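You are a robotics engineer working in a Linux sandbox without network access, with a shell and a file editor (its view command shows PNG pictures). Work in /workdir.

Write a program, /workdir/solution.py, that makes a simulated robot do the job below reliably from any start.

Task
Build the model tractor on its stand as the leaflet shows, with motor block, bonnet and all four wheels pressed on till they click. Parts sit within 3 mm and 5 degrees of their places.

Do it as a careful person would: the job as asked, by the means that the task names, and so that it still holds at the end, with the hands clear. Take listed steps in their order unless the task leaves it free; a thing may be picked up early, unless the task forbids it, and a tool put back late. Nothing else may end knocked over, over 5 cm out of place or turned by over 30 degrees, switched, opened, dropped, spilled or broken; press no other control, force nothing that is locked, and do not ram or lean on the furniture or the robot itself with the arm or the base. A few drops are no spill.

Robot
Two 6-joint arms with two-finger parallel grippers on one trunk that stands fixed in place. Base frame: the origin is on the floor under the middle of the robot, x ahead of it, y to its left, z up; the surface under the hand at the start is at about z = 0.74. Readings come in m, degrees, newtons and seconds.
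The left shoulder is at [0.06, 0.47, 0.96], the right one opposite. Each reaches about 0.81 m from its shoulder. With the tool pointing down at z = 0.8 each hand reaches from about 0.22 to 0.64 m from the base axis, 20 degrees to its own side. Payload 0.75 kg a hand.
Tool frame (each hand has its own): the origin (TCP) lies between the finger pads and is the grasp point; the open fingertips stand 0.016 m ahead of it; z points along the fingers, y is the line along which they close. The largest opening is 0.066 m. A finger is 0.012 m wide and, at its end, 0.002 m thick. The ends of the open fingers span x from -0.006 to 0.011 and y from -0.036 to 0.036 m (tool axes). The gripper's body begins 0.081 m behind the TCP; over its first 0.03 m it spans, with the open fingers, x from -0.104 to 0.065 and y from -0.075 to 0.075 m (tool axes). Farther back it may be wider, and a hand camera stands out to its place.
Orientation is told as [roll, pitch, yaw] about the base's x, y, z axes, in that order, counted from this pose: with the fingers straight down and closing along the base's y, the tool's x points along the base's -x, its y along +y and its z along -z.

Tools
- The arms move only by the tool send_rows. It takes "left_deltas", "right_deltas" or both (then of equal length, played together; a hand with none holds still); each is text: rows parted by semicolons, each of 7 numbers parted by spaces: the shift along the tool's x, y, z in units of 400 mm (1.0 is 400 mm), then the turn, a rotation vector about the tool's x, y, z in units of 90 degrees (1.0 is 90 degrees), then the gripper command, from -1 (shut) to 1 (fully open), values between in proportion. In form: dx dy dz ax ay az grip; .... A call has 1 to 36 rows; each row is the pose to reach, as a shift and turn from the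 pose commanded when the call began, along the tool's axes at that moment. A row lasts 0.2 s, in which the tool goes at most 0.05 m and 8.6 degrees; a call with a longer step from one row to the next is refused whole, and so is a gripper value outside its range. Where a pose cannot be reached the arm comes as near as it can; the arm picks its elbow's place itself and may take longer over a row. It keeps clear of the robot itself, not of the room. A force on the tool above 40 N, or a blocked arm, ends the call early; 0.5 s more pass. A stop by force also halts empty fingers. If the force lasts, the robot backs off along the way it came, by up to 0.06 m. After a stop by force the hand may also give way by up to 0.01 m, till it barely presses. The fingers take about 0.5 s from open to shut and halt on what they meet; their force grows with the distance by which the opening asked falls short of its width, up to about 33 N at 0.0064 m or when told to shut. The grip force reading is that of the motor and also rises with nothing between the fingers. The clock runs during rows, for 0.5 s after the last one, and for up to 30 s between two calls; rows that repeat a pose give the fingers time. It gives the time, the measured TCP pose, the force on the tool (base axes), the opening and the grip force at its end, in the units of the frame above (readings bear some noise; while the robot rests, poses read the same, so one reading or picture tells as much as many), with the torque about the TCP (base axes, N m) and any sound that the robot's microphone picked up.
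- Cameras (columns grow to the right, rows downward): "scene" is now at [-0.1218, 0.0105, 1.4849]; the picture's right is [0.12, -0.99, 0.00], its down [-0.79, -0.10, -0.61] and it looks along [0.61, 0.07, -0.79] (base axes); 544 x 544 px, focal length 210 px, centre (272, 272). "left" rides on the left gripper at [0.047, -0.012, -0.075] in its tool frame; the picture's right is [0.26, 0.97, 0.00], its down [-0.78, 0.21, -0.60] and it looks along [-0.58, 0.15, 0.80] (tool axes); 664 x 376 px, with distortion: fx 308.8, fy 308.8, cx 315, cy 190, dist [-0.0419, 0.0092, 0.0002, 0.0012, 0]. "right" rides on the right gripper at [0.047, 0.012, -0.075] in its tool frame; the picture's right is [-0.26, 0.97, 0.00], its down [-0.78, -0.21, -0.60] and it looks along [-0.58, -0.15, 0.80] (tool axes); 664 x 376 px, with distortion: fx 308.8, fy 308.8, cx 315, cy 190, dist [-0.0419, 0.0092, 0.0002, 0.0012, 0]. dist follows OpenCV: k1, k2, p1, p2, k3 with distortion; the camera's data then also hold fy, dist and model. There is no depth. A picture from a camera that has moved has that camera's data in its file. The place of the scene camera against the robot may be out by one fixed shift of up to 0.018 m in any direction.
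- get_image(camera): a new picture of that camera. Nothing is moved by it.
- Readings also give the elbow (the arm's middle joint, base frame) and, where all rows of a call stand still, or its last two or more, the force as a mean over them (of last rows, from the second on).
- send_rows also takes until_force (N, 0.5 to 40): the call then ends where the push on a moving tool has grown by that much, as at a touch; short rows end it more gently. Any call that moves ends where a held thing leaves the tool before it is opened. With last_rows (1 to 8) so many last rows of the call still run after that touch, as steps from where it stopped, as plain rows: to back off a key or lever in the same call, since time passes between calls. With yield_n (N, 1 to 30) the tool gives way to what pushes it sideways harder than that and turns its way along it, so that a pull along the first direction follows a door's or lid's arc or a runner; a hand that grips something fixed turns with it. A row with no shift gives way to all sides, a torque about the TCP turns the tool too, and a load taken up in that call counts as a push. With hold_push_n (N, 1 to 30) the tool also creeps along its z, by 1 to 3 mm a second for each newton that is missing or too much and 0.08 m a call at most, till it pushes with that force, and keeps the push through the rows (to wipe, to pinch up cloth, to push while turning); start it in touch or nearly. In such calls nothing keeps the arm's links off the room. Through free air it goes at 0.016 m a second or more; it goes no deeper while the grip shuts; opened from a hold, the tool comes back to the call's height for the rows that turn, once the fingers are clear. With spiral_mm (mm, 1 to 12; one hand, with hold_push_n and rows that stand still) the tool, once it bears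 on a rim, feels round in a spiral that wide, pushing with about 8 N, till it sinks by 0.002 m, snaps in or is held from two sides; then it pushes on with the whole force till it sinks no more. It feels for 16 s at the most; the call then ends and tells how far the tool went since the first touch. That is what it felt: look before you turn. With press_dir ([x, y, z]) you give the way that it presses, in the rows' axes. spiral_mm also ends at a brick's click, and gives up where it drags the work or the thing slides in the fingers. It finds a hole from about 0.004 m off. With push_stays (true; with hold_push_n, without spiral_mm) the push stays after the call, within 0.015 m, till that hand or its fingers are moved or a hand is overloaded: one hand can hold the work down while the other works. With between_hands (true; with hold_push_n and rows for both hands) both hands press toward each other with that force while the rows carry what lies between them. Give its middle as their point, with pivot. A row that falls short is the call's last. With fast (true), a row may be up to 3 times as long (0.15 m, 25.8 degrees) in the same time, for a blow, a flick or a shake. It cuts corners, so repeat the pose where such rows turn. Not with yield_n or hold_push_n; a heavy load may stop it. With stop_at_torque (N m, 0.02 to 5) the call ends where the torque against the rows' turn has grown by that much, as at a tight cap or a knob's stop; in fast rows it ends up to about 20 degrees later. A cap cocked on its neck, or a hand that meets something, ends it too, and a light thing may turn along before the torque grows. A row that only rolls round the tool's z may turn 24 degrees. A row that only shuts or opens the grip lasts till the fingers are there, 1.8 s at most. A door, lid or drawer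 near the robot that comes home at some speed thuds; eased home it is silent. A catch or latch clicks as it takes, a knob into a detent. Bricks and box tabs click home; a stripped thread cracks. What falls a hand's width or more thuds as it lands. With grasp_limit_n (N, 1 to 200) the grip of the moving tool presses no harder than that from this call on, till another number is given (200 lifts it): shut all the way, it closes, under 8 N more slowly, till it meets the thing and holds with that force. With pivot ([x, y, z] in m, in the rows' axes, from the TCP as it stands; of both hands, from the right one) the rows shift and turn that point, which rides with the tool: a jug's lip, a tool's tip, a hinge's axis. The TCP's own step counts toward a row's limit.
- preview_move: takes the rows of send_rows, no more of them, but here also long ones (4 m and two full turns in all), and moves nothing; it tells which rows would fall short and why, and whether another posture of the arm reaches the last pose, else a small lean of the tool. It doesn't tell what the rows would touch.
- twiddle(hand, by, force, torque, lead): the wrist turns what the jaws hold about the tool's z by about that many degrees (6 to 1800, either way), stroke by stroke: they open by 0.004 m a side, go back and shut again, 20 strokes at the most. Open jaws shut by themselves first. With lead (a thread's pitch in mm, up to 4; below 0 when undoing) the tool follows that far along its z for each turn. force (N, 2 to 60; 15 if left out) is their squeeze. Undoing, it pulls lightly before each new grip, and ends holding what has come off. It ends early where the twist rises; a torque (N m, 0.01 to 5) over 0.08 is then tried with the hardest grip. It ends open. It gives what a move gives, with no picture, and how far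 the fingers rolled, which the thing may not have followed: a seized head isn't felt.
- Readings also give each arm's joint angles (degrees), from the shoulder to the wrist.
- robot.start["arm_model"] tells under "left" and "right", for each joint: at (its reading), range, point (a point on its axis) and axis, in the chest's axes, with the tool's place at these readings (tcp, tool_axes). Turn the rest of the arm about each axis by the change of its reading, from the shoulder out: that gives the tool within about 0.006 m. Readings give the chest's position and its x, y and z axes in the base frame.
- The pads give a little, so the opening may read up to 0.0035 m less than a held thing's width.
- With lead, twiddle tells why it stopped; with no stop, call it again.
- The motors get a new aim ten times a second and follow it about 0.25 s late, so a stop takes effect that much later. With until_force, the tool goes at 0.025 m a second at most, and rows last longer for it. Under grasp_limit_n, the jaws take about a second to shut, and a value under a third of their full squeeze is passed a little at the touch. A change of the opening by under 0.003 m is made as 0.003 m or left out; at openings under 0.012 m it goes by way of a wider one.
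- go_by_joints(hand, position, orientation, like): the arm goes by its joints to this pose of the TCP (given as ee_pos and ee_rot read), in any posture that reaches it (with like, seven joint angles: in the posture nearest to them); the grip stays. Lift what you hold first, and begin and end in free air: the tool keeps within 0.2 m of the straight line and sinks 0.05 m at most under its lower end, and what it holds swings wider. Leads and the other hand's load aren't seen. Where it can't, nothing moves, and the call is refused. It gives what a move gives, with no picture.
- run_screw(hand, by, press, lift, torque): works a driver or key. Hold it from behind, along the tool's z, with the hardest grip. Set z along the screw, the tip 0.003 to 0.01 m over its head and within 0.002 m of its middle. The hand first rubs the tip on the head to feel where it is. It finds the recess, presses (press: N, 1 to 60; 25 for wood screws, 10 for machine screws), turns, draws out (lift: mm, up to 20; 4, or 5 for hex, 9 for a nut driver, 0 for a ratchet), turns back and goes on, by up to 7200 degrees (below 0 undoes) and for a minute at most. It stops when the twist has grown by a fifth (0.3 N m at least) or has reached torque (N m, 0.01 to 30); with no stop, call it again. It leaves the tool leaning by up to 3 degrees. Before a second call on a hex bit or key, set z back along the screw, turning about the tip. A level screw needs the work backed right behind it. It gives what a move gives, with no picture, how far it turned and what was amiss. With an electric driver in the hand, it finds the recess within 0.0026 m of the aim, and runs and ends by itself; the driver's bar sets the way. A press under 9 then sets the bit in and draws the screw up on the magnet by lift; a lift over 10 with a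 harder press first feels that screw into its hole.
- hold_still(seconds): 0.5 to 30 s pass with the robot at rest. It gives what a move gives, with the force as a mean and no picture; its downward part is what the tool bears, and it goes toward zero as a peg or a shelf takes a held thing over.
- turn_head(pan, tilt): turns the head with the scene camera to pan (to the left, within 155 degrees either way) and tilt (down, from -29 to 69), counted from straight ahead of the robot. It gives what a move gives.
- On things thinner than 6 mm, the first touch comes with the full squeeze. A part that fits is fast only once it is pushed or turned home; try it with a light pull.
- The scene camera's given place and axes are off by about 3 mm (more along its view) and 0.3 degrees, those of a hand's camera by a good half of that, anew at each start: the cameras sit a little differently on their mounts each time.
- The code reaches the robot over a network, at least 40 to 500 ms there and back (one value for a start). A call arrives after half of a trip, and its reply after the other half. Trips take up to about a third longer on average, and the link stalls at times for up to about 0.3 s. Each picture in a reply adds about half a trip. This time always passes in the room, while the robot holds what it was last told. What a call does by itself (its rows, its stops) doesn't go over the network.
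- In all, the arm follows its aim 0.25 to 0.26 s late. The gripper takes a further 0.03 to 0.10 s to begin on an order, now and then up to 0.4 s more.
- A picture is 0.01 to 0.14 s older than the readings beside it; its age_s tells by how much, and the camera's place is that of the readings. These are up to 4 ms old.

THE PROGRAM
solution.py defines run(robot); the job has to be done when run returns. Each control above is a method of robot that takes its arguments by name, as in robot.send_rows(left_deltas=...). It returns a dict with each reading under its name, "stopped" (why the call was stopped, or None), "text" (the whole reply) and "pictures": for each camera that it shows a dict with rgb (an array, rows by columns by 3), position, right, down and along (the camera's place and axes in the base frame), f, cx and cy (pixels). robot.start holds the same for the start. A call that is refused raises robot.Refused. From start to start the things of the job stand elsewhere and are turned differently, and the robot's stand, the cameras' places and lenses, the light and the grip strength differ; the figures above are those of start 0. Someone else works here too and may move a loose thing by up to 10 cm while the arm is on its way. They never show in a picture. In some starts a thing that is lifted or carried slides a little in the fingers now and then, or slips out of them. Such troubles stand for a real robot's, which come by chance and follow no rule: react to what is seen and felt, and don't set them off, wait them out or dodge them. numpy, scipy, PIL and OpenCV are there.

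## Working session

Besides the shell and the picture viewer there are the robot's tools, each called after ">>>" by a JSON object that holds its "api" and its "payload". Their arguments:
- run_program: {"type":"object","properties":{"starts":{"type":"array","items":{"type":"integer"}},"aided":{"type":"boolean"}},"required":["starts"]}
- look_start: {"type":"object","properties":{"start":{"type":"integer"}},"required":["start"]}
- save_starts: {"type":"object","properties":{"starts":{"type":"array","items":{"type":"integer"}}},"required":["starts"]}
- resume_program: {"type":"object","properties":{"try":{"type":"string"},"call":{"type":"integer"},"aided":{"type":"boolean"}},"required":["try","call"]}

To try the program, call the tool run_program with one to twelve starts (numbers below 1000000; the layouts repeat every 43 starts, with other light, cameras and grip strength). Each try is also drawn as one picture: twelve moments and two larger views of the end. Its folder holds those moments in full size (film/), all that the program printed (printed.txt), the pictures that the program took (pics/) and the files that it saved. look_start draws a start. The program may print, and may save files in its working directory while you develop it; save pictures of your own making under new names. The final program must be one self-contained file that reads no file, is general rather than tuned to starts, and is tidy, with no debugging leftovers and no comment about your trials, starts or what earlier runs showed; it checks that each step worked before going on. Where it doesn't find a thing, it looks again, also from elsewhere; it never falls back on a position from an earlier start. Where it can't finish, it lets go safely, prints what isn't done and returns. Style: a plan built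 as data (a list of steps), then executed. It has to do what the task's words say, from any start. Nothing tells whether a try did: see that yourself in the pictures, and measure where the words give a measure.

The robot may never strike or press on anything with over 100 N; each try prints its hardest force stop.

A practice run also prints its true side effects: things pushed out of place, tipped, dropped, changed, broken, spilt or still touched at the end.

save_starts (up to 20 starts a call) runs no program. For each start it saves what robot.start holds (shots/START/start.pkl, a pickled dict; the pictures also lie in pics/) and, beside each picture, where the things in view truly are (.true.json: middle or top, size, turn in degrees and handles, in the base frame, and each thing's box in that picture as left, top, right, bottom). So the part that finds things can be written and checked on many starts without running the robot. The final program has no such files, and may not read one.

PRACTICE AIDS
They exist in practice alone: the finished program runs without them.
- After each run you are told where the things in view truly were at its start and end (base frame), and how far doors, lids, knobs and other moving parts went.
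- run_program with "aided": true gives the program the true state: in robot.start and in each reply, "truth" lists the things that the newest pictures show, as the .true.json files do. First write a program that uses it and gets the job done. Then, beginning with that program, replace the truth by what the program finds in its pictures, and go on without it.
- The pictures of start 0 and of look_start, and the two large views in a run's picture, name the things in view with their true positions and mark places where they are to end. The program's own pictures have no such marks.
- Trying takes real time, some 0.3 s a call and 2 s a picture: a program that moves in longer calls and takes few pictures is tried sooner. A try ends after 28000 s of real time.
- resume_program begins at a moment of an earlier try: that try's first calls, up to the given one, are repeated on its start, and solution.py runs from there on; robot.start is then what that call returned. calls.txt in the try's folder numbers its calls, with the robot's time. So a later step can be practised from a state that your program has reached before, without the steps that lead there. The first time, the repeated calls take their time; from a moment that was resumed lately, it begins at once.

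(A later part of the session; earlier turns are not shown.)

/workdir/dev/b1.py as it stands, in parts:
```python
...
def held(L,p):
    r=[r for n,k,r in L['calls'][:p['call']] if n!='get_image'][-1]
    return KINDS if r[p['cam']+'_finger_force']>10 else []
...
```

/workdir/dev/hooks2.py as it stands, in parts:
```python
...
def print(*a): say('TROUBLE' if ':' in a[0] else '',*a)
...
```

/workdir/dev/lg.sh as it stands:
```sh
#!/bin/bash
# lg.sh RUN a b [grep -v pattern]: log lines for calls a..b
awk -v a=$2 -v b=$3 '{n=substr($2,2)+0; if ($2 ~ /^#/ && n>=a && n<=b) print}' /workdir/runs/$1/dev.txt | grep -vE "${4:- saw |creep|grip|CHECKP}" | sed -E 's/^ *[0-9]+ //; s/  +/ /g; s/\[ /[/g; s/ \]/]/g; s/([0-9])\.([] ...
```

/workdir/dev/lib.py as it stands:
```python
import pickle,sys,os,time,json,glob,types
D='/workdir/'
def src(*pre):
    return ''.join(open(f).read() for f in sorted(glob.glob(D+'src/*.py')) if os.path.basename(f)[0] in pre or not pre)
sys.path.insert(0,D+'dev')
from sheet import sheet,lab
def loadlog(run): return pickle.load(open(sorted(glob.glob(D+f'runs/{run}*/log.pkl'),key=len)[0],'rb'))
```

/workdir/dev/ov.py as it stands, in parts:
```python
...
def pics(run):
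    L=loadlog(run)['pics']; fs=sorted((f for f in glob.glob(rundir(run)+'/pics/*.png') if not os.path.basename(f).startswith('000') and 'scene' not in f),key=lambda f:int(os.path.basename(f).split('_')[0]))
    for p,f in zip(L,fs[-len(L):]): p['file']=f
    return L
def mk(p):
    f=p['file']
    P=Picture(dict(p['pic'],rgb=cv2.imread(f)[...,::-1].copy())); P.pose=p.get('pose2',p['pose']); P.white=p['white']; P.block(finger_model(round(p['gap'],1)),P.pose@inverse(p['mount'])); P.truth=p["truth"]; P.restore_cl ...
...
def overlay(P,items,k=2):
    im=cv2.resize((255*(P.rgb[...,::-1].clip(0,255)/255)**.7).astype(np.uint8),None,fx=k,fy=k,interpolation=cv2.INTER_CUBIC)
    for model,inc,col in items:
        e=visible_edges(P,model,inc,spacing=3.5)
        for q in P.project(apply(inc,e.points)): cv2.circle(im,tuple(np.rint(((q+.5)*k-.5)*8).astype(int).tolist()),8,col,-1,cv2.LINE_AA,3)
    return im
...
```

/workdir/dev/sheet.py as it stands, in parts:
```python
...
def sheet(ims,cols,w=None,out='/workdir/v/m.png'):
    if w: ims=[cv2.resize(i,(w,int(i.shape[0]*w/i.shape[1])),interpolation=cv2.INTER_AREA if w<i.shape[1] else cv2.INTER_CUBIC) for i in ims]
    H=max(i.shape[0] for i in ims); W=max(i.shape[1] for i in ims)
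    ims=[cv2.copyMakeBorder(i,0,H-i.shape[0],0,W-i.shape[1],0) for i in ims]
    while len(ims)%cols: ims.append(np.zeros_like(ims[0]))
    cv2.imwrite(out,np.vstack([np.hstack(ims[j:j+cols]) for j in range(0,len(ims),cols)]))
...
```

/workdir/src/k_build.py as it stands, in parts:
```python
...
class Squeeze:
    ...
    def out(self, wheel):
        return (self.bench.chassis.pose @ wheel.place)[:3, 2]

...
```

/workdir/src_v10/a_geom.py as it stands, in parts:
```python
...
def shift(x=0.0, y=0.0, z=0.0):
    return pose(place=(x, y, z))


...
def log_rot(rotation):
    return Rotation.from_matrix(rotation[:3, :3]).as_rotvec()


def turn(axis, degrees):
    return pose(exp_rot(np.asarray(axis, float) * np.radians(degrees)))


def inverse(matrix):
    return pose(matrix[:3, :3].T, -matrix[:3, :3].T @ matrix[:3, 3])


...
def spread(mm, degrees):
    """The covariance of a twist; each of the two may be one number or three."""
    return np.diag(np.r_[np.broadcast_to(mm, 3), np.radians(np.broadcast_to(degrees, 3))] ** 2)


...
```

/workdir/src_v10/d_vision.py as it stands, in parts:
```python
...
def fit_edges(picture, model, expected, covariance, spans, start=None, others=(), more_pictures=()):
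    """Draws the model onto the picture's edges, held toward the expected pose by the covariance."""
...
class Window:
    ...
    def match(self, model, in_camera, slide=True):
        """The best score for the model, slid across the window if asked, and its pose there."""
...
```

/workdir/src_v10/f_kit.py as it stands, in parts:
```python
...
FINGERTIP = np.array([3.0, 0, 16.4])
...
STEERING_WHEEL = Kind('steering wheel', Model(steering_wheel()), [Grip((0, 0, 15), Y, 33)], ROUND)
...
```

```bash
cd /workdir; cat src/c1_models.py; sed -n 1,60p dev/ov.py
```

```text
# ---------------------------------------------------------------- the kit
# The tractor's axes: x to its front, y to its left, z up from the table under the middle of the stand.
# Each part has its origin on its socket face and goes on along its own -z.

SIDES = (1, -1)


def slab(x0, x1, half_width, z0, z1, colour, radius=0.0):
    return box(x0, x1, -half_width, half_width, z0, z1, colour, radius)


def socket(x, y, radius=2.7):
    return spot((x, y, 0), -Z, radius, 'black', 10)


def tube(points, radius, colour):
    return [rod(a, b, radius, colour) for a, b in zip(points, points[1:])]


def chassis():
    solids = [slab(-105.0, 105.0, 62.0, 0, 8.0, 'blue', 0.4), slab(-9, 75.9, 12.9, 52.8, 66.0, 'frame', 1),
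              slab(73, 96.5, 12.0, 48.6, 56.0, 'frame', 0.8), slab(-93.3, -8.7, 15.2, 52.1, 80.2, 'frame', 2.8),
              slab(-105.4, -93, 4.8, 56.0, 59.0, 'black', 0.5), slab(54.3, 62.3, 33.0, 44.0, 52.0, 'frame', 0.8),
              peg(5.0, 0, 66), peg(41.0, 0, 66, 4.0), peg(-54.6, 0, 80), peg(-66.6, 0, 80)]
    for x in (-61.0, 26.0):
        solids += [lathe((x, 0, 8), Z, [(0, 11.3), (4.8, 6.0)], 'steel', 20), rod((x, 0, 12), (x, 0, 53), 5.8, 'steel')]
    for side in SIDES:
        out = side * Y
        solids += [box(-75.0, -47.0, side * 13, side * 34.7, 74.3, 80.2, 'frame', 0.8),
                   box(-32.8, -8.4, side * 15, side * 32.5, 57.5, 59.9, 'black', 0.4),
                   lathe((-61, 0, 66), out, [(15, 10.7), (35.0, 8.0)], 'frame', 18),
                   lathe((-61, 0, 66), out, [(35, 6.0), (37.6, 6.0)], 'steel', 18),
                   lathe((58.3, 0, 48), out, [(32, 5.9), (35.0, 5.9)], 'steel', 18),
                   peg(-61, side * 38.0, 66, 3, 16.5, out), peg(58.3, side * 36.0, 48, 3, 9.6, out)]
        solids += [peg(x, side * y, z) for x, y, z in ((64.3, 7.1, 66), (87.7, 6.6, 56), (-20.0, 6.8, 80),
                                                       (-86.3, 9.1, 80), (-69.1, 27.3, 80), (-53.0, 27.3, 80))]
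    return solids


def motor():
    solids = [slab(-28.8, 28.8, 11.9, 0, 22.0, 'grey', 1.2), slab(-26.6, 26.6, 9.7, 20, 30.0, 'grey', 1.2),
              peg(15.0, 0, 30, 3.0), peg(-15.0, 0, 30, 2.0), socket(18, 0, 4.1), socket(-18, 0),
              rod((-20.8, 11.8, 19.1), (20.8, 11.8, 19.1), 2.1, 'copper'),
              rod((-23.7, 11.2, 7.0), (-8.0, 11.2, 7.0), 3.0, 'black'), rod((15.9, 11.3, 3.1), (15.9, 11.3, 12.4), 2.7, 'cream')]
    return solids + [rod((x, 11.8, 19), (x, 11.8, 25.2), 1.5, 'copper') for x in np.linspace(-19.3, 19.3, 4)]


def grille():
    solids = [slab(-7.7, 7.7, 15.0, 0, 30.0, 'cream', 1.2), slab(7.5, 8.6, 11.8, 3.2, 27.2, 'bars')]
    for side in SIDES:
        solids += [lathe((0, side * 18.2, 21.0), X, [(2.2, 0.7), (5.4, 3.3), (8.1, 3.6)], 'black'),
                   spot((8.1, side * 18.2, 21.0), X, 3.0, 'cream'), socket(0, side * 7.1)]
    return solids


COLUMN = shift(-4.9, 0, 30) @ turn(Y, -24.2) @ shift(z=6.1)


def dash():
    column = [lathe((0, 0, 0), Z, [(-8, 4.1), (0, 4.1)], 'black'), peg(0, 0, 0)]
    return [slab(-9.9, 9.9, 14.9, 0, 30.0, 'teal', 1.8), slab(-10.3, -9.9, 11.9, 17.2, 26.8, 'bars'),
            lathe((4.6, -8.7, 30), Z, [(0, 2.0), (1.6, 2.0)], 'steel'), socket(0, 6.8), socket(0, -6.8),
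            *(solid.at(COLUMN) for solid in column)]


def bonnet():
    def section(x, half_width, height, radius):
        shoulder = [(x, half_width - radius + radius * np.cos(t), height - radius + radius * np.sin(t))
                    for t in np.radians([0, 30, 60, 90])]
        half = [(x, half_width, 0)] + shoulder
        return half + [(x, -y, z) for x, y, z in half[::-1]]

    sections = [section(-40.5, 16.0, 14.0, 5.6), section(34.0, 16.0, 14.0, 5.6), section(37.3, 15.5, 13.2, 5.6),
                section(39.7, 14.2, 11.0, 4.5), section(40.5, 12.4, 8.0, 2.8)]
    stripes = [box(-36.0, 32.0, side * 15.9, side * 16.4, 3.0, 5.5, 'cream') for side in SIDES]
    return [Solid(np.array(sections, float), 'teal'), peg(-15.8, -4.8, 14), peg(18.7, 4.8, 14),
            socket(5.6, 0, 3.2), socket(-24.4, 0, 2.2), *stripes]


def wheel(radius, width, rim, bevel):
    tread = [(0, radius - bevel), (bevel, radius), (width - bevel, radius), (width, radius - bevel)]
    return [lathe((0, 0, 0), Z, tread, 'black', 36), spot((0, 0, 0), -Z, rim, 'cream', 28),
            spot((0, 0, width), Z, rim, 'cream', 28), spot((0, 0, -0.2), -Z, 3.1, 'black')]


def rear_wheel():
    return wheel(41.8, 21.0, 27.0, 4.0)


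def front_wheel():
    return wheel(23.9, 13.0, 15.5, 2.6)


BALLAST_PITCH = 5.88


def ballast():
    plates = [box(-8.9, 8.9, y - 2.3, y + 2.3, 1.2, 17.8, 'yellow', 0.6) for y in np.arange(-2.5, 3) * BALLAST_PITCH]
    return plates + [slab(-8.2, 8.2, 16, 0, 16.2, 'yellow'), slab(-8.9, 8.9, 17, 0, 1.6, 'yellow', 0.4), socket(0, 6.6), socket(0, -6.6)]


def seat():
    back = slab(-2.5, 2.5, 13.8, 0, 17.0, 'brown', 1.9).at(shift(-12.3, 0, 18.0) @ turn(Y, -2.6))
    return [slab(-11.4, 11.4, 7.9, 0, 12.5, 'black', 0.8), slab(-13.1, 13.2, 15.0, 12.5, 18.6, 'brown', 2.5), back]


def mudguard():
    outer, inner = ([(r * np.sin(t), r * np.cos(t) - 13.8) for t in np.radians(np.linspace(-35.5, 35.5, 9))]
                    for r in (48.2, 46.6))
    roof = [prism([inner[i], outer[i], outer[i + 1], inner[i + 1]], 7.1, 24.6, 'teal') for i in range(8)]
    return [box(-13.9, 13.9, -7.1, 7.1, 0, 14.6, 'teal', 1), prism(inner + [(12.5, 0), (-12.5, 0)], 7.1, 8.9, 'teal'),
            lathe((0, 15.7, 34.4), Z, [(0, 1.9), (1.6, 1.9)], 'orange'), socket(8, 2.8), socket(-8, 2.8), *roof]


def roll_bar():
    half = [(16.1, 10), (16.1, 34.0), (21.6, 46.5), (21.6, 70.8), (19.8, 75.2), (15.4, 77.0)]
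    points = [(0, y, z) for y, z in half] + [(0, -y, z) for y, z in half[::-1]]
    return [slab(-5.0, 5.0, 19.1, 0, 10.8, 'black', 0.6), *tube(points, 2.8, 'black')]


def steering_wheel():
    rim = [(14.7 * np.cos(t), 14.7 * np.sin(t), 15.4) for t in np.linspace(0, 2 * np.pi, 19)]
    return [lathe((0, 0, 0), Z, [(0, 4.9), (11.7, 4.9)], 'black', 16), *tube(rim, 1.5, 'black')]


def air_cleaner():
    return [lathe((0, 0, 0), Z, [(0, 5.8), (15.2, 5.8)], 'red', 18), socket(0, 0),
            lathe((0, 0, 0), Z, [(15.1, 7.9), (20.4, 7.9), (21.4, 5.5), (22.0, 2)], 'red', 18)]


def exhaust():
    return [lathe((0, 0, 0), Z, [(0, 6.1), (27.4, 6.1), (30.9, 2.5)], 'pipe', 16),
            lathe((0, 0, 0), Z, [(30.9, 2.5), (47.6, 2.5)], 'pipe'), socket(0, 0)]


def fingers(gap):
    """Both fingers in the tool's axes."""
    tip, middle, root = ([(x0, inner, z), (x1, inner, z), (x1, outer, z), (x0, outer, z)] for z, x0, x1, inner, outer in
                         ((16.4, -2.0, 8.0, 0, 1.7), (-30, -18.5, 17.6, 4.5, 21.3), (-70, -33.0, 26.1, 8.3, 34.5)))
    finger = [Solid(np.array([tip, middle]), 'black'), Solid(np.array([middle, root]), 'black'),
              lathe((15.2, 6, -53.2), Y, [(0, 13.3), (18.9, 13.3)], 'black', 16)]
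    return [solid.at(np.diag([1, side, 1, 1]) @ shift(y=gap / 2)) for side in SIDES for solid in finger]


def hand(gap):
    """Fingers, rail, camera, motor housing and wrist."""
    return fingers(gap) + [slab(-36, 36, 78, -135, -70, 'black'), slab(25, 68, 28, -92, -60, 'black'),
                           slab(-108, -30, 35, -160, -81, 'black'), slab(-38, 38, 38, -240, -130, 'black')]
# ov.py RUN 'calls' cols width [raw]
import sys; sys.path.insert(0,'/workdir/dev')
from lib import *
exec(src()); np.set_printoptions(precision=1,suppress=True,linewidth=170)
KINDS={k.name:k for k in [CHASSIS,*EASIEST_FIRST]}
def rundir(run): return glob.glob(D+f'runs/{run}')[0]
def pics(run):
    L=loadlog(run)['pics']; fs=sorted((f for f in glob.glob(rundir(run)+'/pics/*.png') if not os.path.basename(f).startswith('000') and 'scene' not in f),key=lambda f:int(os.path.basename(f).split('_')[0]))
    for p,f in zip(L,fs[-len(L):]): p['file']=f
    return L
def mk(p):
    f=p['file']
    P=Picture(dict(p['pic'],rgb=cv2.imread(f)[...,::-1].copy())); P.pose=p.get('pose2',p['pose']); P.white=p['white']; P.block(finger_model(round(p['gap'],1)),P.pose@inverse(p['mount'])); P.truth=p["truth"]; P.restore_clipped(); return P
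def model_of(name,fitted):
    m=KINDS[name].model
    return Model(m.solids+[s.at(pl) for n,pl in fitted for s in KINDS[n].model.solids]) if fitted else m
def overlay(P,items,k=2):
    im=cv2.resize((255*(P.rgb[...,::-1].clip(0,255)/255)**.7).astype(np.uint8),None,fx=k,fy=k,interpolation=cv2.INTER_CUBIC)
    for model,inc,col in items:
        e=visible_edges(P,model,inc,spacing=3.5)
        for q in P.project(apply(inc,e.points)): cv2.circle(im,tuple(np.rint(((q+.5)*k-.5)*8).astype(int).tolist()),8,col,-1,cv2.LINE_AA,3)
    return im
if __name__=='__main__':
    run=sys.argv[1]; L={p['call']:p for p in pics(run)}; ims=[]
    for c in eval(sys.argv[2]):
        if c not in L: continue
        p=L[c]; P=mk(p)
        items=[] if len(sys.argv)>5 else [(model_of(n,f),after,((0,255,0) if n=='chassis' else (255,0,255)) if r else (0,0,255)) for n,before,after,r,f in p.get('tried',[])]
        ims.append(lab(overlay(P,items)[::-1,::-1].copy(),f"{c} {p['cam']}"))
    sheet(ims,int(sys.argv[3]),int(sys.argv[4]))
```

```bash
cd /workdir; python3 dev/ov.py 023_start317 '[558,564,568,576]' 2 760 raw; for r in 328:689:727 335:527:565 324:507:530; do IFS=: read s a b <<< "$r"; dev/lg.sh 023_start$s $a $b ' saw |grip|CHECKP|engage|witness' 150 | head -24; done
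```

```text
#689 FITTING mudguard right z [0.02 -0.03 -1] x [1 0.1 0]
#691 f.watch True [-1.4 0.5 45.5] r[-0.2 0.8 -0.1] F [1 1 3] 
#692 creep [-0.3 -1.1 -3.5] 0.5
#693 creep [1.6 -1.7 3.1] 0.3
#694 creep [8.9 -2.8 9.2] 1.5
#694 f.land False [-9.5 4.6 28.4] r[-0.7 1.1 -0.8] F [-3 -6 14] 
#696 f.watch True [-10.6 3.5 34.7] r[-0.6 0.2 -1] F [-9 -11 -2] 
#701 creep [0 -2.1 -3.8] 0.3
#702 creep [3.9 0.4 2.9] 0.7
#703 creep [5.9 -1.1 9.1] 1.2
#703 f.land False [-6.4 2.7 28.2] r[-0.6 1 -0.3] F [7 6 15] 
#705 f.watch True [-2.7 2.1 30.4] r[-0.2 1 -0.5] F [-4 -6 -3] 
#709 creep [-1 2.2 2.5] 0.4
#710 creep [0.1 -0.3 2.6] 0.3
#711 creep [5.1 -1.1 8.3] 1.0
#711 f.land False [-5.4 2.7 27.5] r[-0.6 0.8 -0.2] F [-2 -2 14] 
#713 f.watch True [-5 3 32.9] r[-0.2 -1.7 -0.5] F [-6 -7 -3] 
#717 creep [1.2 -2.2 -3.2] 0.4
#718 creep [-0 -1.8 3.1] 0.2
#719 creep [5.5 -0.9 8.4] 1.4
#719 f.land False [-6 2.4 27.6] r[-0.8 1.1 -0.1] F [2 -1 13] 
#720 < stop Hold(148 right w18 tcp[344 -392 784] z[-0.06 -0.02 -1] x[-0.8 -0.6 0.1] inpart z[-0.1 0 -1] y[-0 1 0] p[3 16 44])
#723 creep [0.5 -2.1 -1] 0.4
#724 creep [1.8 -0.2 0.5] 0.2
#527 FITTING mudguard right z [0 -0.06 -1] x [1 -0 0]
#529 f.watch True [-1.4 4.4 38.9] r[-0.1 -0.3 -0.1] F [-10 -14 -3] 
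#530 creep [0.9 0.6 0.2] 0.3
#531 creep [0.3 -0.8 2.9] 0.3
#532 creep [6.8 -1.8 8.2] 1.6
#532 f.land False [-7.6 2.7 27.5] r[-1 1.2 -0.4] F [-4 -8 11] 
#534 f.watch True [-3 1.6 37] r[-0.5 -7 -0.8] F [-7 -10 -3] 
#539 creep [-0.9 -0.6 -3.9] 0.7
#540 creep [2.6 -1.1 2.8] 0.7
#541 creep [5.3 -2 9.4] 1.3
#541 f.land False [-5.9 3.2 28.6] r[-0.6 0.8 -0.7] F [-5 -10 10] 
#543 f.watch True [-4.8 2.8 36.2] r[-0.1 0.1 -1.1] F [-5 -6 -4] 
#547 creep [-1.1 -0.4 -3.7] 0.4
#548 creep [0.6 -1.3 2.5] 0.3
#549 creep [6.5 -2.4 8.3] 1.0
#549 f.land False [-7.2 3.8 27.4] r[-0.2 0.9 -0.3] F [-4 -9 10] 
#551 f.watch True [-6.7 3.2 37] r[0.3 -0.3 -0.8] F [-3 -5 -4] 
#555 creep [-0.5 -0.7 -1.7] 0.1
#556 creep [1.2 -0.5 1.9] 0.3
#557 creep [4.1 -1.4 8.5] 0.8
#557 f.land False [-4.5 2.8 27.5] r[-0.3 0.6 -0.4] F [-4 -9 12] 
#558 < stop Hold(149 right w18 tcp[302 -255 795] z[-0.06 -0.17 -0.98] x[-0.2 -1 0.2] inpart z[-0.2 0 -1] y[0 1 0] p[5 15 46])
#561 creep [-0.7 -0.3 -0.6] 0.3
#562 creep [0.4 0.4 0.8] 0.4
#507 FITTING mudguard left z [0.51 0 -0.86] x [0.9 0 0.5]
#507 route left [419 -45 907] legs 3 short 0.0 cpu 3.3
#510 f.watch True [-2 2.3 41.7] r[-0.1 -0.2 -0.1] F [-7 14 -0] 
#511 creep [1.3 0 -2] 0.2
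#512 creep [0.2 -0.9 3.8] 0.3
#513 creep [1.2 -1.6 10.7] 1.5
#513 f.land False [-1.7 3.8 29.4] r[1.1 1 0.1] F [6 -14 5] 
#515 f.watch True [-0.6 5.4 32.2] r[1.5 0.5 0.2] F [1 -2 -4] 
#521 creep [-0.8 -0.1 0.1] 0.2
#522 creep [1 -0.4 1.6] 0.5
#523 creep [1.8 -2.5 8.1] 1.2
#523 f.land False [-2.4 4.5 27] r[0.7 1 -0.3] F [4 -11 12] 
#525 f.watch True [-3.5 2.9 35.4] r[-1.6 5.3 -0.1] F [2 -3 -2] 
#529 creep [0.9 1.3 2] 0.4
#530 creep [1.2 -0 -1.9] 0.2
```

View /workdir/v/m.png

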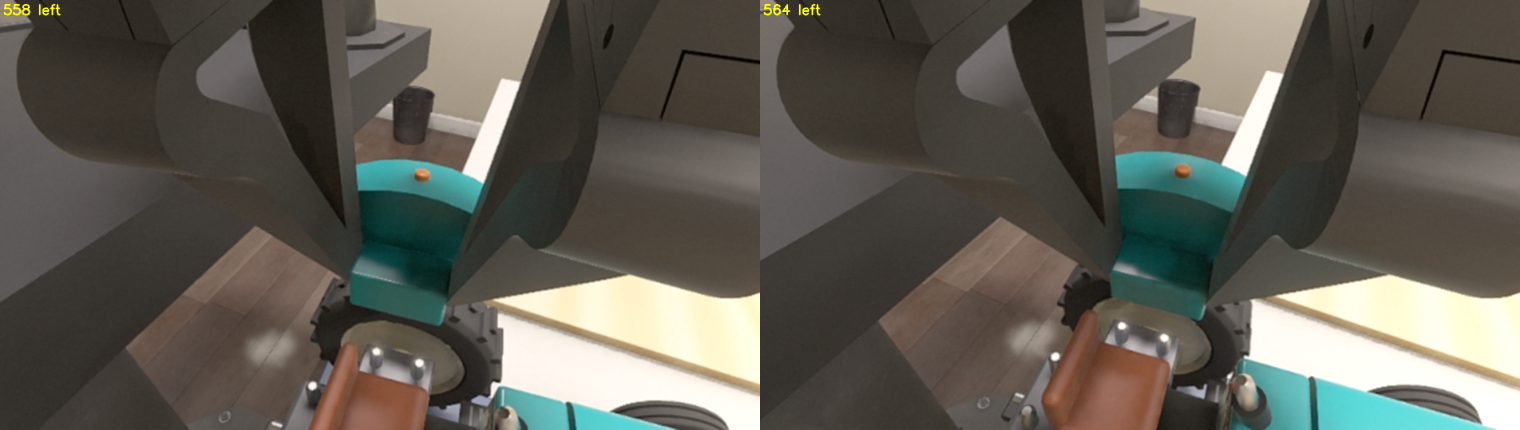

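```bash
cd /workdir; ls runs | cut -d_ -f1 | uniq -c; python3 - <<'E'
import re,glob
def nums(s): return [float(x) for x in re.findall(r'-?\d+\.?\d*',s)]
for b in ('018','019','023'):
  for d in sorted(glob.glob(f'runs/{b}_start*/dev.txt')):
    on=False; out=[]
    for l in open(d):
        m=re.match(r' *(\d+) #(\d+) +(.*)',l)
        if not m: continue
        n,t=m.group(2),m.group(3)
        if t.startswith('FITTING'):
            on='mudguard' in t
            if on: out.append(f'\n   #{n}{"L" if " left" in t else "R"}')
        elif on and t.startswith('f.watch') : w=nums(t.split('[')[1].split(']')[0]); 
        elif on and t.startswith('f.land'):
            q=nums(t.split('[')[1].split(']')[0]); out.append(f"w{w[1]:.0f}>{'ok' if 'True' in t else 'X'}({q[0]:.0f},{q[1]:.1f},{q[2]:.0f})")
    print(b,d.split('_start')[1][:3],' '.join(out).replace('\n',' |'))
E
```

```text
      1 002
      1 005
      2 006
      2 007
      1 008
      6 009
      2 010
      3 011
      2 012
      4 013
      4 014
     12 015
     12 016
     12 017
      1 018
     12 019
     12 023
018 58/ 
019 100  |   #788L w-4>ok(0,1.0,12)  |   #818R w2>ok(-1,0.3,14) w2>ok(0,0.3,2)
019 106 
019 108  |   #592L w-2>X(-0,11.0,29) w10>X(1,8.7,28) w9>X(-0,4.8,29) w1>ok(2,3.3,18)  |   #688L w0>ok(-2,-0.9,9)  |   #719R w0>ok(-0,-0.8,5)
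019 112  |   #631L w-0>ok(-0,-0.8,3)  |   #657R
019 119  |   #628R w-1>ok(1,0.7,1)  |   #654L w1>ok(-0,2.5,-0)
019 121  |   #601R w-0>ok(2,-0.2,8)  |   #629L w2>X(-8,-0.7,9) w-6>ok(-0,1.8,8)
019 123  |   #552R w-1>ok(1,0.9,3)  |   #689R w1>ok(-1,-0.3,2)
019 86/ 
019 91/  |   #594R w-3>X(-10,3.3,27) w4>ok(-1,2.2,12) w-6>ok(-2,2.6,12) w0>ok(-3,2.7,9)  |   #753R w-2>ok(-3,5.6,8) w-4>ok(-3,5.5,7) w2>ok(-1,3.4,9) w2>ok(-2,3.0,8)
019 93/ 
019 94/  |   #629R w1>ok(1,-0.3,1)  |   #657L w1>ok(-1,0.5,5)
019 98/  |   #685L w-3>ok(0,0.9,15) w-2>ok(-1,-0.9,8)  |   #737R w2>ok(-0,-1.0,0)  |   #767L w-4>ok(0,0.6,8)
023 303  |   #579L w1>X(-1,4.9,29) w5>ok(0,1.0,8)  |   #615R  |   #662R w4>X(2,3.9,28) w4>ok(-1,-0.3,6)
023 305  |   #705R w2>ok(0,1.1,4)  |   #736L w4>X(4,4.5,28) w3>ok(-1,0.4,5)
023 317  |   #556L w4>X(9,2.4,25) w2>X(3,4.2,26) w5>X(4,3.7,26) w4>X(11,4.3,27)  |   #631R w1>X(3,4.8,24) w5>ok(-1,0.2,7)  |   #671L w4>ok(2,0.4,9)
023 324  |   #507L w2>X(-2,3.8,29) w5>X(-2,4.5,27) w3>ok(2,-0.8,4)  |   #553R w2>X(1,4.7,28) w6>ok(-1,-1.0,7) w-2>ok(2,1.0,12)
023 326  |   #662L w-1>ok(-1,-0.8,9)  |   #692L w2>X(10,3.6,29) w6>X(4,2.9,28) w2>ok(-2,-0.4,5)
023 328  |   #689R w0>X(-10,4.6,28) w4>X(-6,2.7,28) w2>X(-5,2.7,28) w3>X(-6,2.4,28)  |   #743L w0>X(-1,5.1,29) w5>ok(1,-0.4,1)  |   #784R w2>ok(2,-0.3,8)
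023 330  |   #523R w4>X(-8,2.1,29) w0>ok(1,-0.6,0)  |   #559L w1>ok(1,-0.5,7)
023 332  |   #768L w3>X(1,3.6,28) w2>X(1,3.3,27) w2>ok(-0,-0.4,6)  |   #814R w2>X(-10,3.8,27) w3>X(-4,3.2,27) w1>ok(1,0.5,0)
023 333  |   #580L  |   #629L w5>X(-4,4.0,28) w4>ok(1,-1.4,2)  |   #666R w4>X(2,4.3,29) w1>ok(-0,-0.4,7)
023 335  |   #527R w4>X(-8,2.7,28) w2>X(-6,3.2,29) w3>X(-7,3.8,27) w3>X(-4,2.8,28)  |   #582R w4>ok(1,0.3,6)  |   #610L w4>X(11,4.5,28) w3>ok(-1,1.2,2)
023 337  |   #574R w5>ok(0,1.0,1)  |   #606L w3>ok(-1,0.0,4)
023 341  |   #503L w2>X(-7,3.5,29) w4>ok(0,-1.0,8) w-2>ok(0,-0.2,8) w-3>ok(0,-0.1,2)  |   #567R w7>ok(-0,-0.5,8)
```

```bash
cd /workdir; dev/lg.sh 019_start108 592 612 ' saw |grip|CHECKP|engage' 150 | head -24; echo; dev/lg.sh 019_start91 594 606 ' saw |grip|CHECKP|engage' 150 | head -14; echo;  dev/lg.sh 019_start91 753 800 ' saw |grip|CHECKP|engage|creep' 150 | head -30; grep -E "TROUBLE|FAILED|END" runs/019_start{91,108,100,112}/dev.txt | grep -iE "mudg|END|seat"
```

```text
#592 FITTING mudguard left z [0 -0.24 -0.97] x [0 1 -0.2]
#594 f.watch True [-1.4 -1.9 35.3] r[-0.7 0.5 -0.2] F [-9 11 4] 
#595 creep [1 -7.1 6] 1.8
#596 creep [0 -9.3 11.3] 2.5
#597 creep [-0.1 -10.5 17.1] 2.8
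#597 f.land False [-0.1 11 29.1] r[2.4 1.2 -0.7] F [6 -10 15] 
#599 f.watch True [0.1 10.5 29.1] r[3.6 1.5 -0.9] F [3 -4 6] 
#603 f.witness True [0.8 11.6 29.2] r[3.9 1.4 -0.9] F [-1 2 3] 
#604 creep [-2.2 -6.2 5.7] 1.4
#605 creep [-3.6 -9.2 10] 1.9
#606 creep [-1.1 -8.4 16] 1.8
#606 f.land False [0.9 8.7 28] r[1.6 0.8 -0.2] F [6 -8 16] 
#608 f.watch True [-0.8 8.8 28.7] r[5 1 -0.2] F [0 -2 8] 
#611 f.witness True [-0.6 9.5 28.9] r[5.4 0.9 -0.4] F [-0 -1 8] 
#612 creep [-6.3 -7.2 2.7] 1.3

#594 FITTING mudguard right z [0 0 -1] x [-1 -0 -0]
#596 f.watch True [0 -3.3 34.7] r[-3.3 0.2 0.2] F [-2 -2 3] 
#597 creep [3.8 -2 6.1] 0.9
#598 creep [6.8 -4.2 10.4] 1.2
#599 creep [9 -3.4 14.3] 1.6
#599 f.land False [-9.7 3.3 26.6] r[-0.8 1.2 -0.6] F [7 6 19] 
#601 f.watch True [-6.1 4.1 27.7] r[1.4 -7.4 -1.5] F [-6 -6 1] 
#605 f.witness True [-6.2 4 27.5] r[1.5 -7.2 -1.3] F [-4 -5 1] 
#606 creep [0.6 -2.4 2.3] 0.6

#753 FITTING mudguard right z [-0 -0.04 -1] x [1 0 -0]
#755 f.watch True [-1.8 -1.9 31.9] r[0.1 0 0.2] F [13 15 -1] 
#760 f.push 5 [-4.3 4.3 9.4] r[0.4 0.2 -0.1] F [-6 -8 9] 
#764 f.push 5 [-3.9 4.9 8.6] r[0.7 -0 -0.4] F [-7 -12 12] 
#768 f.push 5 [-3.1 5.6 7.8] r[0.3 -0 -0.1] F [4 1 16] 
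#768 f.land True [-3.1 5.6 7.8] r[0.3 -0 -0.1] F [4 1 16] 
#769 f.push 5 2.0 [-2.5 5.8 6.7] r[0.4 -0.2 0.5] F [-5 -8 13] 
#771 f.watch True [5.7 -3.6 26.4] r[1.1 -1.9 1.7] F [2 3 -4] 
#774 f.witness True [6.2 -4.3 29.8] r[0.8 -1.2 1.8] F [3 3 -3] 
#779 f.push 5 [-3.1 4.7 8.2] r[0.4 -0 -0.7] F [-3 -5 8] 
#783 f.push 5 [-3.9 3.3 9] r[0.1 -0.3 -0.1] F [-7 -11 6] 
#787 f.push 5 [-3 5.5 7.1] r[0.5 0.4 0.2] F [5 2 15] 
#787 f.land True [-3 5.5 7.1] r[0.5 0.4 0.2] F [5 2 15] 
#788 f.push 5 2.0 [-3 6.4 6.1] r[0.7 0.7 0.6] F [2 2 17] 
#790 f.watch True [0.2 1.8 24.4] r[-0.2 -2.2 1.4] F [2 2 -5] 
#793 f.witness True [0.8 1.6 28.2] r[-0.4 -1.6 1.6] F [6 7 -2] 
#798 f.push 5 [-2.7 2.9 8.6] r[-0.1 -0.3 -0.3] F [-6 -7 6] 
runs/019_start91/dev.txt:1846 #668 TROUBLE fit the left mudguard: the mudguard does not go on
runs/019_start91/dev.txt:2071 #738 TROUBLE fit the left mudguard: the seat is not to be seen
runs/019_start91/dev.txt:2320 #834 TROUBLE fit the left mudguard: the mudguard does not go on
runs/019_start91/dev.txt:2476 #879 TROUBLE fit the left mudguard: the seat is not to be seen
runs/019_start91/dev.txt:2618 #918 TROUBLE fit the left mudguard: the seat is not to be seen
runs/019_start91/dev.txt:2634 #921 FAILED fit the left mudguard
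runs/019_start91/dev.txt:2786 #963 TROUBLE fit the right mudguard: the seat is not to be seen
runs/019_start91/dev.txt:2933 #1003 TROUBLE fit the right mudguard: the seat is not to be seen
runs/019_start91/dev.txt:3092 #1048 TROUBLE fit the right mudguard: the seat is not to be seen
runs/019_start91/dev.txt:3102 #1049 END ['fit the left mudguard', 'TIME UP']
runs/019_start108/dev.txt:1565 #642 TROUBLE fit the left mudguard: the mudguard does not go on
runs/019_start108/dev.txt:2285 #932 END ['fit the bonnet', 'fit the air cleaner']
runs/019_start100/dev.txt:2386 #995 END []
runs/019_start112/dev.txt:3011 #1134 END ['fit the exhaust']
```

```bash
cd /workdir; dev/lg.sh 023_start335 655 730 ' saw |CHECKP' 190 | head -70; python3 dev/ov.py 023_start335 '[670,671,672,673,674,675,676,677,678,679,680,681,682,683,684,685,686,687,688,689,690,691,692,693,694,695,696,697,698,699,700,701,702,703,704,705]' 3 520
```

```text
#655 creep [2.1 2.6 1.3] 0.6
#656 creep [0.1 2 1.6] 0.4
#658 f.push 5 [-2.9 0.1 1.5] r[0.1 0.2 -0] F [12 18 0] 
#658 f.land True [-2.9 0.1 1.5] r[0.1 0.2 -0] F [12 18 0] 
#658 f.engage True [-2.9 0.1 1.5] r[0.1 0.2 -0] F [12 18 0] 
#659 f.push 4 0.0 [-4.8 -0.2 0.3] r[0.2 0.6 -0.1] F [10 14 1] 
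#661 f.watch True [-1.4 -0.3 0.3] r[0.6 -2.6 0.1] F [12 17 -2] 
#661 f.slide_on True [-1.4 -0.3 0.3] r[0.6 -2.6 0.1] F [12 17 -2] 
#662 grip 62 gap 62.0 0.1
#664 < sits True roll bar@[446 -1 860] tilt1 yaw-0 TRUE[2 3 0] tilt0 yaw-180
#664 ===== 17 fit the steering wheel
#665 grip 66.0 gap 66.0 0.0
#669 ways 2630/0.56
#669 < inspect True steering wheel@[428 -70 748] tilt0 yaw-168 TRUE[1 1 -0] tilt0 yaw-32
#669 < pick Hold(28 right w33 tcp[430 -80 768] z[-0.1 0.49 -0.87] x[-0.2 0.8 0.5] inpart z[0.5 -0 -0.9] y[0 -1 -0] p[-11 0 28])
#672 creep [1.2 0.1 2] 0.5
#673 creep [-1.4 -2 -1.3] 0.3
#675 grip 0 gap 30.8 28.5
#675 < pick steering wheel@[429 -70 748] tilt0 yaw-168
#677 NOT SEEN right steering wheel
#677 FITTING steering wheel right z [0.09 0.13 -0.99] x [1 0.2 0.1]
#677 route right [404 -3 916] legs 3 short 0.0 cpu 4.1
#680 NOT SEEN right steering wheel
#680 f.watch True [-2.2 -0.7 32.6] r[0 0.1 0.1] F [2 2 2] 
#681 creep [-1.4 -1 -4.9] 0.6
#682 creep [1.6 0.2 6] 0.5
#683 creep [-0.4 1.4 2.7] 0.3
#685 f.push 5 [4.9 4.6 4.7] r[0.5 -0.2 0.3] F [4 5 2] 
#686 creep [1.2 1.3 7] 0.5
#687 creep [2.1 -0.9 3.2] 0.2
#689 f.push 5 [2.1 0.9 -0.2] r[-0.1 0.3 0.3] F [3 3 6] 
#689 f.land True [2.1 0.9 -0.2] r[-0.1 0.3 0.3] F [3 3 6] 
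#689 f.engage True [2.1 0.9 -0.2] r[-0.1 0.3 0.3] F [3 3 6] 
#690 f.push 4 0.0 [2.1 0.9 -0.2] r[-0.1 0.3 0.3] F [5 3 8] 
#692 NOT SEEN right steering wheel
#692 f.watch True [2.1 0.6 -0.3] r[-0.3 0.2 0.2] F [-4 -9 0] 
#692 f.slide_on True [2.1 0.6 -0.3] r[-0.3 0.2 0.2] F [-4 -9 0] 
#693 grip 47 gap 46.7 0.0
#695 NOT SEEN right steering wheel
#695 NOT SEEN right steering wheel
#696 grip 66.0 gap 65.7 0.1
#698 NOT SEEN right steering wheel
#698 NOT SEEN right steering wheel
#700 grip 66.0 gap 66.0 0.0
#702 NOT SEEN left steering wheel
#702 NOT SEEN left steering wheel
#705 NOT SEEN right steering wheel
#705 NOT SEEN right steering wheel
#705 < sits False steering wheel@[391 0 863] tilt24 yaw103 TRUE[10 13 -22] tilt137 yaw162
#705 TROUBLE fit the steering wheel: the steering wheel does not sit on its place
#707 < refind_chassis
#711 < inspect False steering wheel@[391 0 863] tilt24 yaw103 TRUE[10 13 -22] tilt137 yaw162
#719 < sightings steering wheel
```

View /workdir/v/m.png

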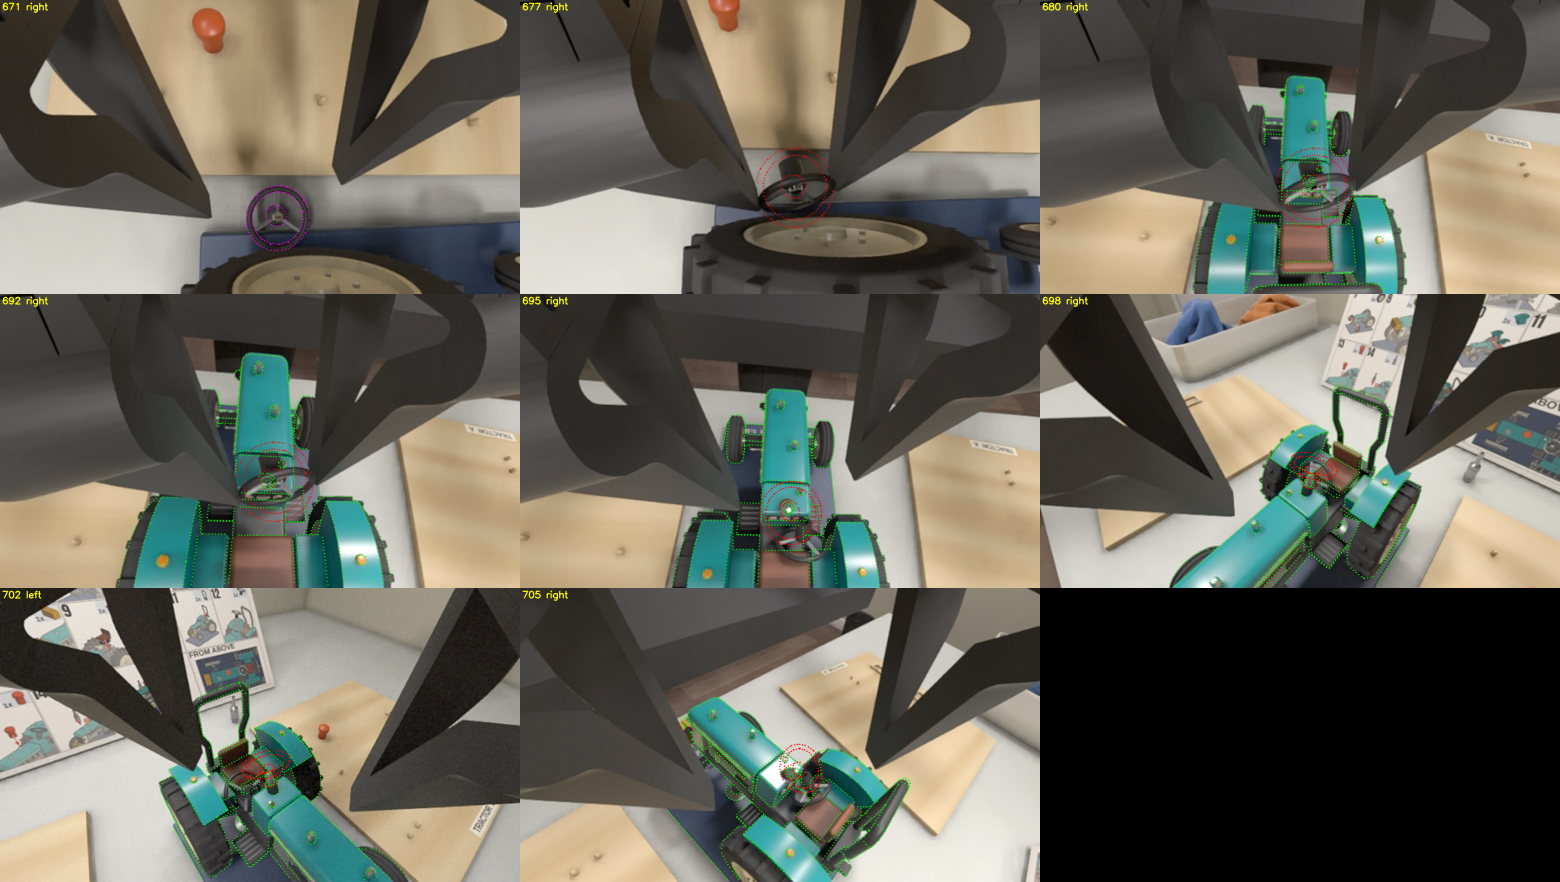

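```bash
cd /workdir; python3 - <<'E'
import re,glob
for b in ('019','023'):
  for d in sorted(glob.glob(f'runs/{b}_start*/dev.txt')):
    out=[]; held=None
    for l in open(d):
        m=re.match(r' *(\d+) #(\d+) +(.*)',l)
        if not m: continue
        n,t=m.group(2),m.group(3)
        if re.match(r'< pick (?!Hold|NOHOLD)',t): held=t[7:].split('@')[0]
        elif t.startswith(('< put','< sits','=====','TROUBLE')): held=None
        elif t.startswith('NOT SEEN') and held and held in t: out.append(f'{held[:8]}#{n}')
    print(b,d.split('_start')[1][:3],' '.join(out))
E
cat > /tmp/t20.py <<'E'
import sys; sys.argv=['x']; __name__='x'; exec(open('/workdir/dev/ov.py').read())
L={p['call']:p for p in pics('023_start335')}; ims=[]
for c in (677,680,692):
    p=L[c]; P=mk(p)
    name,before,after,r,f=[t for t in p['tried'] if t[0]=='steering wheel'][0]
    pads=inverse(p['mount'])@shift(*FINGERTIP-5*Z)
    res=[]
    for deg in range(-70,71,14):
        g=pads@turn(Y,deg)@inverse(pads)@before
        fit=fit_edges(P,STEERING_WHEEL.model,g,spread(4,8),(8,5,3,2,2))
        res.append((fit.support,fit.edges,deg,fit))
    print(c,[(d,round(s,2),e) for s,e,d,_ in res])
    best=max(res,key=lambda r:r[0])[3]
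    print(np.degrees(log_rot(inverse(pads)@best.in_camera@inverse(before)@pads)))
    ims.append(lab(overlay(P,[(STEERING_WHEEL.model,best.in_camera,(0,255,0))])[::-1,::-1][250:650,500:1000].copy(),str(c)))
sheet(ims,3,500)
E
python3 /tmp/t20.py
```

```text
019 100  front w#471  front w#493  front w#512  front w#612  ballast#701  ballast#704
019 106 
019 108  ballast#546  air cle#829  air cle#833  air cle#874  air cle#877  air cle#881  air cle#884
019 112  exhaust#803  exhaust#819  exhaust#822  exhaust#825  exhaust#828
019 119 
019 121  ballast#494
019 123  ballast#489
019 86/ 
019 91/  ballast#550
019 93/ 
019 94/ 
019 98/  mudguar#701  air cle#878  air cle#881  air cle#884  air cle#887
023 303  ballast#537
023 305  ballast#662  mudguar#719  exhaust#880  exhaust#880
023 317  ballast#512  ballast#515  ballast#515
023 324  ballast#463
023 326  ballast#516  exhaust#839  exhaust#839
023 328  ballast#606  exhaust#961  exhaust#961  exhaust#964  exhaust#964  exhaust#967  exhaust#967  exhaust#970  exhaust#970
023 330  ballast#469
023 332  bonnet#278  bonnet#300  bonnet#321  ballast#723  ballast#726  ballast#726
023 333  ballast#536  ballast#539  ballast#539
023 335  ballast#483  steerin#677  steerin#680  steerin#692  steerin#695  steerin#695  steerin#698  steerin#698  steerin#702  steerin#702  steerin#705  steerin#705
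023 337  air cle#752  air cle#815  air cle#818  air cle#854  air cle#854  air cle#857  air cle#860  air cle#911  air cle#911  air cle#914  air cle#914  air cle#917  air cle#917  air cle#920  air cle#920  air cle#959  air cle#959  air cle#962  air cle#965  air cle#1028  air cle#1031
023 341  ballast#461  exhaust#680  exhaust#689
677 [(-70, np.float64(0.13), 219), (-56, np.float64(0.14), 221), (-42, np.float64(0.15), 228), (-28, np.float64(0.16), 223), (-14, np.float64(0.17), 231), (0, np.float64(0.11), 225), (14, np.float64(0.13), 223), (28, np.float64(0.13), 240), (42, np.float64(0.13), 225), (56, np.float64(0.18), 234), (70, np.float64(0.22), 211)]
[-6.4 72.7 -2.7]
680 [(-70, np.float64(0.11), 215), (-56, np.float64(0.09), 228), (-42, np.float64(0.12), 222), (-28, np.float64(0.16), 237), (-14, np.float64(0.17), 256), (0, np.float64(0.12), 218), (14, np.float64(0.12), 244), (28, np.float64(0.1), 231), (42, np.float64(0.12), 224), (56, np.float64(0.14), 232), (70, np.float64(0.2), 252)]
[ 5.6 71.1  0.9]
692 [(-70, np.float64(0.11), 209), (-56, np.float64(0.08), 226), (-42, np.float64(0.15), 225), (-28, np.float64(0.16), 221), (-14, np.float64(0.13), 250), (0, np.float64(0.07), 227), (14, np.float64(0.09), 216), (28, np.float64(0.09), 230), (42, np.float64(0.11), 234), (56, np.float64(0.15), 227), (70, np.float64(0.22), 230)]
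[ 2.5 71.4  1.6]
```

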